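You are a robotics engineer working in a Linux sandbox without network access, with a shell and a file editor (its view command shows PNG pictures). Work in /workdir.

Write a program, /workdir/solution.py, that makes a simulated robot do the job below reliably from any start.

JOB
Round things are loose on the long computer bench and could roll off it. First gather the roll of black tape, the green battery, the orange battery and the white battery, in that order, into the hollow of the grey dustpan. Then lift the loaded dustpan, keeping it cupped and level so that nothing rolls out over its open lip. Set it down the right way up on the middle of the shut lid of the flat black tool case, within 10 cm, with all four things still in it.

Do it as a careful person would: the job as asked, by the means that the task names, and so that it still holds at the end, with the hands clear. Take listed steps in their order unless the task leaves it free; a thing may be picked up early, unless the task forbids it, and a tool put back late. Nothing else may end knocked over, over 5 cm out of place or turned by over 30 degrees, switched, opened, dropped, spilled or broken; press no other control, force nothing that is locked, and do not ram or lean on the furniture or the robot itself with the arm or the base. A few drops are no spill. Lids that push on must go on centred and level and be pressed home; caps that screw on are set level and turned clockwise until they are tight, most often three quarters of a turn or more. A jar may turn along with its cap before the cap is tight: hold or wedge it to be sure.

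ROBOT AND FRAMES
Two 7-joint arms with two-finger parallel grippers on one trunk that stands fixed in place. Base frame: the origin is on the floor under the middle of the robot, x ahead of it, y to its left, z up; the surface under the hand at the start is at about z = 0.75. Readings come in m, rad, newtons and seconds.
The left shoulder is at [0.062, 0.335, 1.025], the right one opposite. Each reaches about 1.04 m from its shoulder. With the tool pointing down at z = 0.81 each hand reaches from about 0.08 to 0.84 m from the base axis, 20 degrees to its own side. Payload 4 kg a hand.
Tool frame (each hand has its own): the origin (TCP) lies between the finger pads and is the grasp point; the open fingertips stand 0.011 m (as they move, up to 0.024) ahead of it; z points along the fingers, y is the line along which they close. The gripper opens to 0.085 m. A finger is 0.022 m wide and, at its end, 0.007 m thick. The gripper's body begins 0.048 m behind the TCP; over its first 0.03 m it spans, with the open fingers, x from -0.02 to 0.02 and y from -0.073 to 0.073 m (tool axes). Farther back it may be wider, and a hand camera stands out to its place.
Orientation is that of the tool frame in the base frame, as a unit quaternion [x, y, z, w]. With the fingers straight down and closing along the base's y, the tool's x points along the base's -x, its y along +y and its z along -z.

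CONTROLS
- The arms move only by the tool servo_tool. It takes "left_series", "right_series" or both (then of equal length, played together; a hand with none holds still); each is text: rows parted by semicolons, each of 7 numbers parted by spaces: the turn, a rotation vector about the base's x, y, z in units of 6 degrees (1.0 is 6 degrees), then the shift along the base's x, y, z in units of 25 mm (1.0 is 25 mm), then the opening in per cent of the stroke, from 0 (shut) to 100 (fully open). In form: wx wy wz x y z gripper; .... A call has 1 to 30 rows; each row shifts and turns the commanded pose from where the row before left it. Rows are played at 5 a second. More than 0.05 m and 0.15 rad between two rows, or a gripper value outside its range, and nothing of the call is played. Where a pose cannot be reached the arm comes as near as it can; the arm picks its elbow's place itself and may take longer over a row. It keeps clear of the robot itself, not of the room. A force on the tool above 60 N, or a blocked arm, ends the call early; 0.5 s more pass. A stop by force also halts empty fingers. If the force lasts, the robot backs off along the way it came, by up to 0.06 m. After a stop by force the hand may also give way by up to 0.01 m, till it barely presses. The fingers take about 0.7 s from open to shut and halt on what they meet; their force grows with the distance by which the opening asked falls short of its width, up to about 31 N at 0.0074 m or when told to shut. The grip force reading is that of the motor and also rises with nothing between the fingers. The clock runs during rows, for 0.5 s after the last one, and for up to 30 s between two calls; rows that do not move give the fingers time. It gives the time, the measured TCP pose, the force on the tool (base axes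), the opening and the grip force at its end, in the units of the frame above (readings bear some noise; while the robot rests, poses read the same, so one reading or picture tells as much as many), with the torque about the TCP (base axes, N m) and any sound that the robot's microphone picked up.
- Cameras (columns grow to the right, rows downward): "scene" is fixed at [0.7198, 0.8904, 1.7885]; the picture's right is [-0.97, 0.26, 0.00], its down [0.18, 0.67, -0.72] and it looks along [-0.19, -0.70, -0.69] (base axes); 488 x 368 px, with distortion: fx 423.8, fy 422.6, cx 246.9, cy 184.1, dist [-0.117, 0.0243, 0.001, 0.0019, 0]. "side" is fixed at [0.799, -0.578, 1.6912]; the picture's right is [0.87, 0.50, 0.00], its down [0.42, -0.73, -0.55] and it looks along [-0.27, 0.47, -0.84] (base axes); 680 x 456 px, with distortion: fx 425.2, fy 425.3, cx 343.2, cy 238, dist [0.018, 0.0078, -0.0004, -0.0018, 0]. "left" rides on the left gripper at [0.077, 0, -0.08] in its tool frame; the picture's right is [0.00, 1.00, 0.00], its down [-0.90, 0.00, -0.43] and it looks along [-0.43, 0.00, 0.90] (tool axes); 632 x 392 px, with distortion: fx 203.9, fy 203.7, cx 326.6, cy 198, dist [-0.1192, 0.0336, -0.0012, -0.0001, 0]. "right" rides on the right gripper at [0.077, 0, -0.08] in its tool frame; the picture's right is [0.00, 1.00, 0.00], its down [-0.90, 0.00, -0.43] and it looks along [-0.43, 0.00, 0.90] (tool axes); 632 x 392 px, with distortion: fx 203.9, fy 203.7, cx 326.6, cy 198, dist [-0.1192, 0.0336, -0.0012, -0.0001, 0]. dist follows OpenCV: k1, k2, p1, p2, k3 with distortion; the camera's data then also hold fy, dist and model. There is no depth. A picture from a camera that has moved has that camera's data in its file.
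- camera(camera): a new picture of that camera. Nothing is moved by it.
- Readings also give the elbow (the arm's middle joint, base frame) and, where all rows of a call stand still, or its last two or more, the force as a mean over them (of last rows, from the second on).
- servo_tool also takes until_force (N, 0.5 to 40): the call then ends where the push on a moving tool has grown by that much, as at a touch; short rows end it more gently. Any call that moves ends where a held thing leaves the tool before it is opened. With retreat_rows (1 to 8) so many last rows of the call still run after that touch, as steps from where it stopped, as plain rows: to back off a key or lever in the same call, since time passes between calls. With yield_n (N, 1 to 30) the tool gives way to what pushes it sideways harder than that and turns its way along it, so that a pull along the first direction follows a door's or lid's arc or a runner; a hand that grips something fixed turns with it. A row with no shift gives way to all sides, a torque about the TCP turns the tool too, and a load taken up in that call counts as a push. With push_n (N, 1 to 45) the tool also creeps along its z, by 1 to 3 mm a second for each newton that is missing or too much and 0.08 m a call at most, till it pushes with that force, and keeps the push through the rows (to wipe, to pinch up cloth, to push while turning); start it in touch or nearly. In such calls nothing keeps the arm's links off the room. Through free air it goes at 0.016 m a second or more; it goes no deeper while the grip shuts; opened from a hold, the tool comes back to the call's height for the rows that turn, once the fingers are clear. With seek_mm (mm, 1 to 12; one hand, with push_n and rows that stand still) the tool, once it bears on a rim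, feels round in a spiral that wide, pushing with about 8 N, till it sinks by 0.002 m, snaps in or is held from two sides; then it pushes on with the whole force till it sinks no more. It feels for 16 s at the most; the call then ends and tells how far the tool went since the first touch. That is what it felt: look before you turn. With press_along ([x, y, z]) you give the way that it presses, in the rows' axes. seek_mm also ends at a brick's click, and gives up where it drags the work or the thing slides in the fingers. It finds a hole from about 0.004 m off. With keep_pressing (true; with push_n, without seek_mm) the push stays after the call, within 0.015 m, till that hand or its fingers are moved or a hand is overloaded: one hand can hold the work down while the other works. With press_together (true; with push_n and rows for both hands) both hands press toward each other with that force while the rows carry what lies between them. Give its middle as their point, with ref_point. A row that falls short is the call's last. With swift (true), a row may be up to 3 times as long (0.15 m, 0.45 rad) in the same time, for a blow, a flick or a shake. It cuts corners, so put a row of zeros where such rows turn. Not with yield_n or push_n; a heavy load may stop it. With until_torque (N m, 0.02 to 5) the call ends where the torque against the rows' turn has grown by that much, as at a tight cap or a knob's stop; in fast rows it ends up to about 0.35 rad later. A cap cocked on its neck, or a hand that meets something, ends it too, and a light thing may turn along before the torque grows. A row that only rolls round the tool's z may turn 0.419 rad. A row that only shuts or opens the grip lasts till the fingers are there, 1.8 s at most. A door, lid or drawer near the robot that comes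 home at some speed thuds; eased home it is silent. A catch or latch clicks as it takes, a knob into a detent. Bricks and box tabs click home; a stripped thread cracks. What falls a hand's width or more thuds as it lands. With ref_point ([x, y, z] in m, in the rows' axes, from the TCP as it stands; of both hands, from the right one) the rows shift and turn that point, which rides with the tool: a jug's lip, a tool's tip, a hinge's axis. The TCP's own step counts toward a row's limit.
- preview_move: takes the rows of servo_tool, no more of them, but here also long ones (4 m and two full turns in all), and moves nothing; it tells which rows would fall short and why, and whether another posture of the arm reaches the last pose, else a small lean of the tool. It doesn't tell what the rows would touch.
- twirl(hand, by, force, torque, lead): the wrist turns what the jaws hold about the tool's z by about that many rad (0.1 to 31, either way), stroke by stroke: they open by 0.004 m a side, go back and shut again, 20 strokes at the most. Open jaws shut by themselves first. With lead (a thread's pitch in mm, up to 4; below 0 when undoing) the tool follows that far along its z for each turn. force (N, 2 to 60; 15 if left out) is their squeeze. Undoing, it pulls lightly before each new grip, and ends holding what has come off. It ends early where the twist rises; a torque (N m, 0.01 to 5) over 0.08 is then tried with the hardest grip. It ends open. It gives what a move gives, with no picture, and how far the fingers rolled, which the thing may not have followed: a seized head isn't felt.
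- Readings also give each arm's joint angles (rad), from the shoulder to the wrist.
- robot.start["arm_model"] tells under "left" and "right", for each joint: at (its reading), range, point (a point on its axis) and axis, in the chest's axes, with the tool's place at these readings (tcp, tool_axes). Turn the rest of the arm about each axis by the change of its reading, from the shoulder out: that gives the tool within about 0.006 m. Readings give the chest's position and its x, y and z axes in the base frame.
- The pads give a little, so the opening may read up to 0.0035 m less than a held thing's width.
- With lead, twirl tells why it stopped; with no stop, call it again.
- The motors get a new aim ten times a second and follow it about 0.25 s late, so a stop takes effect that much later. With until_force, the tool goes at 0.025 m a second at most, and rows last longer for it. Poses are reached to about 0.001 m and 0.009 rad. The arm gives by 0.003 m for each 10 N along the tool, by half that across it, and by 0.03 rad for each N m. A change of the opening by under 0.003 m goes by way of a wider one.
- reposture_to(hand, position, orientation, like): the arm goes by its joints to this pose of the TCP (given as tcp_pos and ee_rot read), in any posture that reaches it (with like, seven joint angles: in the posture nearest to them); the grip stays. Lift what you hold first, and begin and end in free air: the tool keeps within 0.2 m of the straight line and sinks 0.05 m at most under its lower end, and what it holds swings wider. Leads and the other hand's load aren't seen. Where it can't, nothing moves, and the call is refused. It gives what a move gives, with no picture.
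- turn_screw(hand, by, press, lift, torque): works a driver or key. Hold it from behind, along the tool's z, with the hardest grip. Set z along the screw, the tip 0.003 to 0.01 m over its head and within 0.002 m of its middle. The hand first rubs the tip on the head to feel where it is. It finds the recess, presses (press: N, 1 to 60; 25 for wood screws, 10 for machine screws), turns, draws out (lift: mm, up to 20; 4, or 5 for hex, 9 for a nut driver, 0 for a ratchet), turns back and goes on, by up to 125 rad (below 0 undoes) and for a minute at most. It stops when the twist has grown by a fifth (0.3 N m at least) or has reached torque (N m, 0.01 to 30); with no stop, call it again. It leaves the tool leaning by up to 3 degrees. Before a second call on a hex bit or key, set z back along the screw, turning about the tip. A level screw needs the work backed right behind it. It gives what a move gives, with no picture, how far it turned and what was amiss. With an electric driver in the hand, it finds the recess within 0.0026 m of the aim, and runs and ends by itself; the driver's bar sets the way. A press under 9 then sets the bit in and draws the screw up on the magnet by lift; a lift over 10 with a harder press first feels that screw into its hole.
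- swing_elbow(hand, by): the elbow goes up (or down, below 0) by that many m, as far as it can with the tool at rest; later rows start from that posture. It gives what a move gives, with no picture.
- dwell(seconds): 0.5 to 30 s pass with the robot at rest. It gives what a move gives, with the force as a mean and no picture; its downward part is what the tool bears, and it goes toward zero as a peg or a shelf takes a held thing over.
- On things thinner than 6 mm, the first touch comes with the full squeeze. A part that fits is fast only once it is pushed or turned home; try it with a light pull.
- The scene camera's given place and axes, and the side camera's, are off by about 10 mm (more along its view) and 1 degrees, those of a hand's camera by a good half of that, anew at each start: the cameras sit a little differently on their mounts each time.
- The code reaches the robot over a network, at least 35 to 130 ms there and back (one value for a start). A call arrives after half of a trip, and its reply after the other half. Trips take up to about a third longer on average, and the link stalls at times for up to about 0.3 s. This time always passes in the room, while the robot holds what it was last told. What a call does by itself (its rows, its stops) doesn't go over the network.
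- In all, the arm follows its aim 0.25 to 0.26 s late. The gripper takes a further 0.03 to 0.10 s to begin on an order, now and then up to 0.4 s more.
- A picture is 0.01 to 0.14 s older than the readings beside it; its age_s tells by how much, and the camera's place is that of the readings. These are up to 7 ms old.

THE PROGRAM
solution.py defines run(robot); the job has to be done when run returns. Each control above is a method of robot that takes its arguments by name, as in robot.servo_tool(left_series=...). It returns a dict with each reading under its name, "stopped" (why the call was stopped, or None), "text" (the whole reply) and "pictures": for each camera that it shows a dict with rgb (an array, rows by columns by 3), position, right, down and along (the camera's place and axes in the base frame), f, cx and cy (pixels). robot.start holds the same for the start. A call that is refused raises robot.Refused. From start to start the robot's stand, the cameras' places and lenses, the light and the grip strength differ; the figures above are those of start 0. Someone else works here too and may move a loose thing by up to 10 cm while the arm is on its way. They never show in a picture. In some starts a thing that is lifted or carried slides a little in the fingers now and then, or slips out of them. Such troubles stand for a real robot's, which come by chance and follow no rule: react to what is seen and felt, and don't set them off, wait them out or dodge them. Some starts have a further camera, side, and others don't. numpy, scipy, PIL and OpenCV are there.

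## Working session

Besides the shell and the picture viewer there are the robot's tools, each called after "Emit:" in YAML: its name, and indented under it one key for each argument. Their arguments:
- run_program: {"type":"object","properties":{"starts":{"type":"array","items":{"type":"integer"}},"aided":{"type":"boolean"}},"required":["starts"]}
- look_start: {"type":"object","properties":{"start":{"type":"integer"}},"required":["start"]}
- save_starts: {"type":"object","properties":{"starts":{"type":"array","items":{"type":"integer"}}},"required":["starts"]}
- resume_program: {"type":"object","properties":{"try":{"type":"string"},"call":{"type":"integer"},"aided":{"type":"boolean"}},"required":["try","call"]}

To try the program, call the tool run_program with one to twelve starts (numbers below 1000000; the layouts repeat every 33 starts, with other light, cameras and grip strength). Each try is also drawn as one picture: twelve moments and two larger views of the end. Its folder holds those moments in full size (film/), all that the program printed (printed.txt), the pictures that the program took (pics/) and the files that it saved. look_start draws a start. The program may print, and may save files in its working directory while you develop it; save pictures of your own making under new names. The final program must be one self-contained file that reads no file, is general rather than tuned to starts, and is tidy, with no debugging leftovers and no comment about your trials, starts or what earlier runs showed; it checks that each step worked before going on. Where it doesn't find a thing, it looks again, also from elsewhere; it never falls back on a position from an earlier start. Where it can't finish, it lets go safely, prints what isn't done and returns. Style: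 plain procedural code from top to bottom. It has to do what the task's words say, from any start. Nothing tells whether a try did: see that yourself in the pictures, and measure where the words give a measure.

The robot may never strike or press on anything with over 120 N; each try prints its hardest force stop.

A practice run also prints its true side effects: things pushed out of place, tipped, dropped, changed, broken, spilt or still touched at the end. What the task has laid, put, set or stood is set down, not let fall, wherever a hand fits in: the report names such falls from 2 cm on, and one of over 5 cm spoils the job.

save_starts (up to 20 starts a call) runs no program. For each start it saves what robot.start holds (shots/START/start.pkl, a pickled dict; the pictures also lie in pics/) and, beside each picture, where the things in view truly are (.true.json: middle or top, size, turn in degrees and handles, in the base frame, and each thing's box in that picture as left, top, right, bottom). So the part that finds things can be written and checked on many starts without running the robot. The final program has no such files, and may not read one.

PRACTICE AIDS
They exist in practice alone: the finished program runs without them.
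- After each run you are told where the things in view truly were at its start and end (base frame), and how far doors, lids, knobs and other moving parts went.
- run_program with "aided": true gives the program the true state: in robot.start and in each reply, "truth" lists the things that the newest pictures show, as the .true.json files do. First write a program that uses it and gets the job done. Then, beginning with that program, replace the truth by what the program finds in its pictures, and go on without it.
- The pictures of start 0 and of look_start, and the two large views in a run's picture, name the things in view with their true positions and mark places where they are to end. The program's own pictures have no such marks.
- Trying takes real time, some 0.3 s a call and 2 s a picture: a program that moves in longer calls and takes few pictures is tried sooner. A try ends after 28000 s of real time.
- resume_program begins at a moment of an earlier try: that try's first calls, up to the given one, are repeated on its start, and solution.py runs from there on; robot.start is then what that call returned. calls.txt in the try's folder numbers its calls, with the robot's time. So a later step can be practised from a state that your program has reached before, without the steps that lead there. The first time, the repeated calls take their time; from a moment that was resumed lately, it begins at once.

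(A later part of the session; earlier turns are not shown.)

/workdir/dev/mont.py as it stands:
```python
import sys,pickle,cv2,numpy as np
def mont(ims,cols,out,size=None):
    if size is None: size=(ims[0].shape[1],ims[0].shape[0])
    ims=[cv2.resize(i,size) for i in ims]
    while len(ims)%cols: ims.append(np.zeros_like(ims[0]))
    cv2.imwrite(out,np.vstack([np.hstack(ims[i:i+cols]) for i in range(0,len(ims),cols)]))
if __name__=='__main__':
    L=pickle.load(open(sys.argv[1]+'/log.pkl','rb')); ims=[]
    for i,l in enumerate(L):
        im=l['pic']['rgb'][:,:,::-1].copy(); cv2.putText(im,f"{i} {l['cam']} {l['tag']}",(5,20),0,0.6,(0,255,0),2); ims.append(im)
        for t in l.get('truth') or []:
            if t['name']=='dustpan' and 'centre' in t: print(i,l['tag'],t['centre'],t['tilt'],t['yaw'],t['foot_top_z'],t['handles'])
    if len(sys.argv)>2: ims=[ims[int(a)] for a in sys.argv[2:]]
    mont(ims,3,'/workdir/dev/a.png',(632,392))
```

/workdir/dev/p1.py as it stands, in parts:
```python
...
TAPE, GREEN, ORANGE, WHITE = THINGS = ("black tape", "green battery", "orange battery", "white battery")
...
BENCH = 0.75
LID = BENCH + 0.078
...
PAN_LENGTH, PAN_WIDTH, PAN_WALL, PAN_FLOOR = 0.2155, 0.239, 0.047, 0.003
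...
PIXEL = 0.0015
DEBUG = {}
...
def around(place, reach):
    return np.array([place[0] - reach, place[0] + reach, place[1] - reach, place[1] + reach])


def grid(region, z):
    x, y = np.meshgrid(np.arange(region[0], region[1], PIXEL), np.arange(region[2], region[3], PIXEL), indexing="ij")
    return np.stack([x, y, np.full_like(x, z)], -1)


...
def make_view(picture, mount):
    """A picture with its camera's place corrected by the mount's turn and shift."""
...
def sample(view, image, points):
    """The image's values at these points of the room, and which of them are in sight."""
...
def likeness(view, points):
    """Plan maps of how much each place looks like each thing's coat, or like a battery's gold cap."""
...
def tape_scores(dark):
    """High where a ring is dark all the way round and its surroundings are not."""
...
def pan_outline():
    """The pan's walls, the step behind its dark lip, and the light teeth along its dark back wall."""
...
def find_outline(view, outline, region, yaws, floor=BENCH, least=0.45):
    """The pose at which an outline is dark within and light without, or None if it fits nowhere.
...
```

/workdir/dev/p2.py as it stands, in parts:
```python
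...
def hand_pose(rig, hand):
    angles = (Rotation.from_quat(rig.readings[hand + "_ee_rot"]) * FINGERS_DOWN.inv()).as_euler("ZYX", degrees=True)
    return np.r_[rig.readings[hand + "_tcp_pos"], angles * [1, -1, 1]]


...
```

```bash
cd /workdir && python3 dev/sum.py runs/010_* | cut -c1-330
```

```text
010_start28 {'overvi': 12, 'pick_u': 5, 'put_in': 2, 'find_c': 2, 'grip_p': 6, 'track_': 9, 'check_': 2} real 925
   min pan:overvi=0.2 black=0.48 green=0.74 orang=0.66 white=0.75 pan:put_in=0.72 case:find_c=0.48 pan:grip_p=0.68 track=0.28 pan:check_=0.3
   holds [('29', [-0.5, 34.3, 3.6]), ('36', [0.2, 0.2, 0.1]), ('37', [-3.4, -0.6, 10.4]), ('43', [-8.2, 32.6, 14.5])]
   ! !!! PLAN {('put_in_pan', 'fetch', 21): 1, ('put_in_pan', 'fetch', 17): 1, ('put_in_pan', 'fetch', 15): 1, ('carry_pan', 'do_job', 6): 1}
   ! !!! DROP ('put_in_pan', 'fetch', 15) row 4 of 6 [ 0.546 -0.17   0.824  0.573 -0.002 -0.344]
   ! !!! DROP ('put_in_pan', 'fetch', 17) row 1 of 4 [  0.535  -0.113   0.826 119.899   0.099   0.057]
   ! !!! DROP ('put_in_pan', 'fetch', 21) row 3 of 5 [ 0.538 -0.295  0.825  0.574  0.227 -0.345]
   ! 284 l let_go [ 0.376 -0.342 0.774 0.395 24.125 -0.201] False e [ 0.1 1. 51.1 -0.1 -0.1 0.2] F [-0.5, -0.1, 0.1] M [0.08, 0.0, -0.01] w 0.022 STOP stopped in row 3 (left hand): the force on the tool changed by as much as was asked;
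   ! 30 pan:check_ None
   ! !!! DROP ('carry_pan', 'do_job', 6) row 3 of 7 [ 0.423  0.008  0.823 -0.176 35.166  0.176]
   ! 357 l let_go [ 0.424 0.089 0.774 -0.401 35.166 0.127] False e [-0.4 -0.2 49.8 -0. -0. 0.1] F [-0.6, 0.5, 0.7] M [0.18, 0.07, -0.01] w 0.0224 STOP stopped in row 3 (left hand): the force on the tool changed by as much as was asked;
   ! 44 pan:check_ None
   ! 45 pan:overvi None
   ! 45 black e1. 9.
   ! 45 green missed 0.12
   ! 45 orang e4. 7.
   ! 45 white e 1. 11.
   ! 46 pan:overvi None
   ! 46 black missed 0.00
   ! 46 green missed 0.02
   ! 46 orang missed 0.12
   ! 46 white missed 0.30
   ! 47 pan:overvi None
   ! 47 black e1. 4.
   ! 47 white e1. 5.
   ! 48 pan:overvi None
   ! 48 black missed 0.00
   ! 48 green missed 0.06
   ! 48 orang e4. 5.
   ! 48 white missed 0.32
   ! 49 pan:overvi None
   ! 49 orang e 1. -4.
   ! 49 white e-1. -5.
010_start29 {'overvi': 7, 'pick_u': 5, 'put_in': 3, 'find_c': 2, 'grip_p': 6, 'track_': 15, 'check_': 2, 'case_s': 1} real 840
   min pan:overvi=0.74 black=0.63 green=0.65 orang=0.74 white=0.79 pan:put_in=0.68 case:find_c=0.5 pan:grip_p=0.64 track=0.24 pan:check_=0.3 case:case_s=0.4
   holds [('30', [0.1, 0.2, 0.3]), ('33', [-14.5, 39.8, 11.5]), ('40', [0.4, -0.1, 0.9])]
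   ! !!! PLAN {('put_in_pan', 'fetch', 10): 1, ('put_in_pan', 'fetch', 9): 1, ('put_in_pan', 'fetch', 21): 1, ('carry_pan', 'do_job', 3): 1}
   ! !!! DROP ('put_in_pan', 'fetch', 9) row 9 of 16 [ 0.544 -0.171  0.826  0.459 -0.228  0.23 ]
   ! !!! DROP ('put_in_pan', 'fetch', 10) row 1 of 4 [ 0.52  -0.007  0.776 72.181 -0.05   0.32 ]
   ! 20 orang e-1. -4.
   ! 25 white e-4. -1.
   ! !!! DROP ('carry_pan', 'do_job', 3) row 2 of 7 [ 0.425 -0.24   0.824  0.246 24.237 -0.053]
   ! 292 l let_go [ 0.424 -0.157 0.774 -0.439 24.374 -0.14 ] False e [ 0.4 -0.3 52.1 -0.1 0.1 -0.1] F [-0.4, -0.2, 2.0] M [-0.09, 0.05, -0.15] w 0.023 STOP stopped in row 3 (left hand): the force on the tool changed by as much as was a
   ! 34 pan:check_ None
   ! 38 pan:grip_p e[4.4, -2.6, 0.3]
010_start30 {'overvi': 8, 'pick_u': 6, 'put_in': 3, 'find_c': 2, 'grip_p': 6, 'track_': 14, 'check_': 2, 'case_s': 1} real 876
   min pan:overvi=0.74 black=0.63 green=0.71 orang=0.75 white=0.72 pan:put_in=0.78 case:find_c=0.51 pan:grip_p=0.74 track=0.77 pan:check_=0.28 case:case_s=0.36
   holds [('32', [0.1, 0.1, 0.2])]
   ! !!! PLAN {('put_in_pan', 'fetch', 10): 1, ('put_in_pan', 'fetch', 6): 1, ('put_in_pan', 'fetch', 22): 1, ('carry_pan', 'do_job', 1): 1}
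   ! !!! DROP ('put_in_pan', 'fetch', 6) row 1 of 4 [ 0.407 -0.117  0.776 77.91  -0.072 -0.089]
   ! !!! DROP ('put_in_pan', 'fetch', 10) row 5 of 16 [ 0.546 -0.169  0.825  0.344 -0.229  0.115]
   ! 20 green e-5. -1.
   ! !!! DROP ('put_in_pan', 'fetch', 22) row 4 of 6 [ 0.538 -0.304  0.826  0.343 -0.23  -0.228]
   ! !!! DROP ('carry_pan', 'do_job', 1) row 1 of 5 [ 0.378 -0.341  0.824  0.393 23.541 -0.199]
   ! 33 pan:check_ None
010_start31 {'overvi': 8, 'pick_u': 6, 'put_in': 3, 'find_c': 2, 'grip_p': 6, 'track_': 13, 'check_': 2, 'case_s': 1} real 926
   min pan:overvi=0.79 black=0.59 green=0.66 orang=0.66 white=0.77 pan:put_in=0.79 case:find_c=0.49 pan:grip_p=0.68 track=0.71 pan:check_=0.29 case:case_s=0.44
   holds [('32', [-0.1, 0.0, 0.1])]
   ! !!! PLAN {('put_in_pan', 'fetch', 10): 1, ('put_in_pan', 'fetch', 6): 1, ('put_in_pan', 'fetch', 22): 1, ('carry_pan', 'do_job', 1): 1}
   ! 18 green e 0. -4.
   ! !!! DROP ('put_in_pan', 'fetch', 6) row 1 of 4 [ 0.406 -0.118  0.776 77.982 -0.178  0.144]
   ! 20 green e 0. -4.
   ! !!! DROP ('put_in_pan', 'fetch', 10) row 5 of 16 [ 0.547 -0.174  0.825  0.344 -0.     0.   ]
   ! !!! DROP ('carry_pan', 'do_job', 1) row 1 of 4 [ 0.379 -0.34   0.822  0.219 23.654  0.071]
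   ! 33 pan:check_ None
010_start32 {'overvi': 33, 'pick_u': 7, 'put_in': 4, 'find_c': 6, 'grip_p': 14, 'track_': 16, 'check_': 6, 'case_s': 1} real 1839
   min pan:overvi=0.16 black=0.66 green=0.73 orang=0.74 white=0.65 pan:put_in=0.75 case:find_c=0.49 pan:grip_p=0.4 track=0.43 pan:check_=0.3 case:case_s=0.31
   holds [('35', [0.0, 0.0, -0.1]), ('41', [-4.4, 35.0, 2.8]), ('88', [0.1, -0.4, -0.1])]
   ! !!! PLAN {('put_in_pan', 'fetch', 17): 1, ('put_in_pan', 'fetch', 8): 1, ('put_in_pan', 'fetch', 13): 1, ('carry_pan', 'do_job', 6): 1}
   ! 12 white e-4. -0.
   ! 15 white e-4.  1.
   ! !!! DROP ('put_in_pan', 'fetch', 8) row 9 of 17 [ 0.545 -0.169  0.824 77.982 -0.127 -0.339]
   ! 17 white e-4. -0.
   ! 18 green e-4. -2.
   ! 18 white e-4.  0.
   ! 20 white e-4. -0.
   ! !!! DROP ('put_in_pan', 'fetch', 13) row 2 of 4 [ 0.519 -0.005  0.776 72.342  0.117 -0.228]
   ! 22 white e-4. -0.
   ! !!! DROP ('put_in_pan', 'fetch', 17) row 5 of 16 [ 0.542 -0.169  0.824 72.021  0.387  0.143]
   ! 24 white e-4. -0.
   ! 27 orang e-4.  0.
   ! 27 white e-4. -0.
   ! 30 white e-5. -1.
   ! !!! DROP ('carry_pan', 'do_job', 6) row 2 of 7 [ 0.425  0.007  0.824 -0.149 23.901  0.149]
   ! 373 l let_go [ 0.425 0.091 0.774 -0.097 24.126 -0.097] False e [-0.1 -0.2 50.6 -0.1 -0.1 0.4] F [1.0, -0.2, 0.5] M [0.05, 0.1, 0.04] w 0.0218 STOP stopped in row 2 (left hand): the force on the tool changed by as much as was asked
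   ! 42 pan:check_ None
   ! 43 pan:overvi None
   ! 43 black e-2.  7.
   ! 43 green missed 0.01
   ! 43 orang e-3. 12.
   ! 43 white e-5. 11.
   ! 44 pan:overvi None
   ! 44 black missed 0.00
   ! 44 green missed 0.02
   ! 44 orang missed 0.15
   ! 44 white missed 0.30
   ! 45 pan:overvi None
   ! 45 black e-3.  4.
   ! 45 orang e-3.  5.
   ! 45 white e-5.  3.
   ! 46 pan:overvi None
   ! 46 black missed 0.00
   ! 46 green missed 0.02
   ! 46 orang missed 0.06
   ! 46 white missed 0.25
   ! 47 black e-1. -4.
   ! 47 white e-3. -4.
   ! 49 pan:grip_p e[4.1, -0.7, -0.3]
   ! 50 pan:grip_p None
   ! 51 pan:check_ None
   ! 52 pan:overvi None
   ! 52 black e-2.  7.
   ! 52 green missed 0.00
   ! 52 orang e-2. 12.
   ! 52 white e-5. 11.
   ! 53 pan:overvi None
   ! 53 black missed 0.00
   ! 53 green missed 0.02
   ! 53 orang missed 0.11
   ! 53 white missed 0.32
   ! 54 pan:overvi None
   ! 54 orang e-3.  5.
   ! 54 white e-3.  4.
   ! 55 pan:overvi None
   ! 55 black missed 0.00
   ! 55 green missed 0.03
   ! 55 orang missed 0.04
   ! 55 white missed 0.23
   ! 56 black e-1. -4.
   ! 56 white e-3. -5.
   ! 59 pan:grip_p None
   ! 60 pan:check_ None
   ! 61 pan:overvi None
   ! 61 black e-2.  7.
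   ! 61 green missed 0.00
   ! 61 orang e-2. 12.
   ! 61 white e-5. 11.
   ! 62 pan:overvi None
   ! 62 black missed 0.00
   ! 62 green missed 0.01
   ! 62 orang missed 0.11
   ! 62 white missed 0.30
   ! 63 pan:overvi None
   ! 63 black e-2.  4.
   ! 63 orang e-3.  5.
   ! 63 white e-5.  4.
   ! 64 pan:overvi None
   ! 64 black missed 0.00
   ! 64 green missed 0.02
   ! 64 orang missed 0.05
   ! 64 white missed 0.23
   ! 65 black e-1. -4.
   ! 65 white e-5. -4.
   ! 67 pan:grip_p e[4.1, -0.7, -0.3]
   ! 68 pan:grip_p None
   ! 69 pan:check_ None
   ! 70 pan:overvi None
   ! 70 black e-2.  7.
   ! 70 green missed 0.00
   ! 70 orang e-3. 12.
   ! 70 white e-5. 11.
   ! 71 pan:overvi None
   ! 71 black missed 0.00
   ! 71 green missed 0.03
   ! 71 orang missed 0.09
   ! 71 white missed 0.29
   ! 72 pan:overvi None
   ! 72 orang e-3.  5.
   ! 72 white e-5.  4.
   ! 73 pan:overvi None
   ! 73 black missed 0.00
   ! 73 green missed 0.03
   ! 73 orang missed 0.05
   ! 73 white missed 0.27
   ! 74 black e-1. -4.
   ! 74 white e-5. -4.
   ! 77 pan:grip_p None
   ! 78 pan:check_ None
   ! 79 pan:overvi None
   ! 79 black e-2.  7.
   ! 79 green missed 0.00
   ! 79 orang e-3. 10.
   ! 79 white e-5.  9.
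   ! 80 pan:overvi None
   ! 80 black missed 0.00
   ! 80 green missed 0.01
   ! 80 orang missed 0.14
   ! 80 white missed 0.30
   ! 81 pan:overvi None
   ! 81 black e-2.  4.
   ! 81 orang e-3.  5.
   ! 81 white e-5.  4.
   ! 82 pan:overvi None
   ! 82 black missed 0.00
   ! 82 green missed 0.02
   ! 82 orang missed 0.04
   ! 82 white missed 0.27
   ! 83 black e-1. -4.
   ! 83 white e-5. -4.
   ! 87 pan:grip_p None
010_start33 {'overvi': 9, 'pick_u': 6, 'put_in': 4, 'grip_p': 6, 'track_': 17, 'find_c': 1, 'case_s': 1, 'check_': 1} real 956
   min pan:overvi=0.7 black=0.52 green=0.71 orang=0.73 white=0.75 pan:put_in=0.77 pan:grip_p=0.4 track=0.3 case:find_c=0.55 case:case_s=0.42 pan:check_=0.8
   holds [('33', [-0.1, 0.1, 0.1]), ('36', [-9.9, 40.9, 6.9]), ('42', [0.1, -0.0, 0.3]), ('49', [-0.2, -0.2, 6.1]), ('50', [-4.1, -0.8, 11.6]), ('52', [-7.1, -0.8, 12.0]), ('55', [-4.1, -0.8, 11.9])]
   ! !!! PLAN {('put_in_pan', 'fetch', 21): 1, ('put_in_pan', 'fetch', 19): 1, ('put_in_pan', 'fetch', 17): 1, ('carry_pan', 'do_job', 3): 1}
   ! 15 black missed 0.41
   ! !!! DROP ('put_in_pan', 'fetch', 17) row 4 of 10 [ 0.455 -0.317  0.825 -0.001  0.344  0.344]
   ! !!! DROP ('put_in_pan', 'fetch', 19) row 2 of 4 [  0.531  -0.164   0.827 120.411   0.042   0.156]
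   ! !!! DROP ('put_in_pan', 'fetch', 21) row 17 of 27 [  0.547  -0.218   0.824 125.999   0.102   0.052]
   ! 29 white e-4.  1.
   ! 32 pan:grip_p None
   ! !!! DROP ('carry_pan', 'do_job', 3) row 4 of 8 [ 0.432 -0.274  0.824  0.116  8.375 -0.008]
   ! 321 r let_go [ 0.431 -0.18 0.774 -0.552 8.605 -0.303] False e [-0.4 -0.4 52.1 0.1 -0.1 -0.1] F [-1.0, -1.1, 2.3] M [-0.15, -0.05, -0.2] w 0.0228 STOP stopped in row 2 (right hand): the force on the tool changed by as much as was a
   ! 39 pan:grip_p e[4.3, -1.6, 0.5]
   ! 40 pan:grip_p e[4.6, -1.6, 0.5]
```

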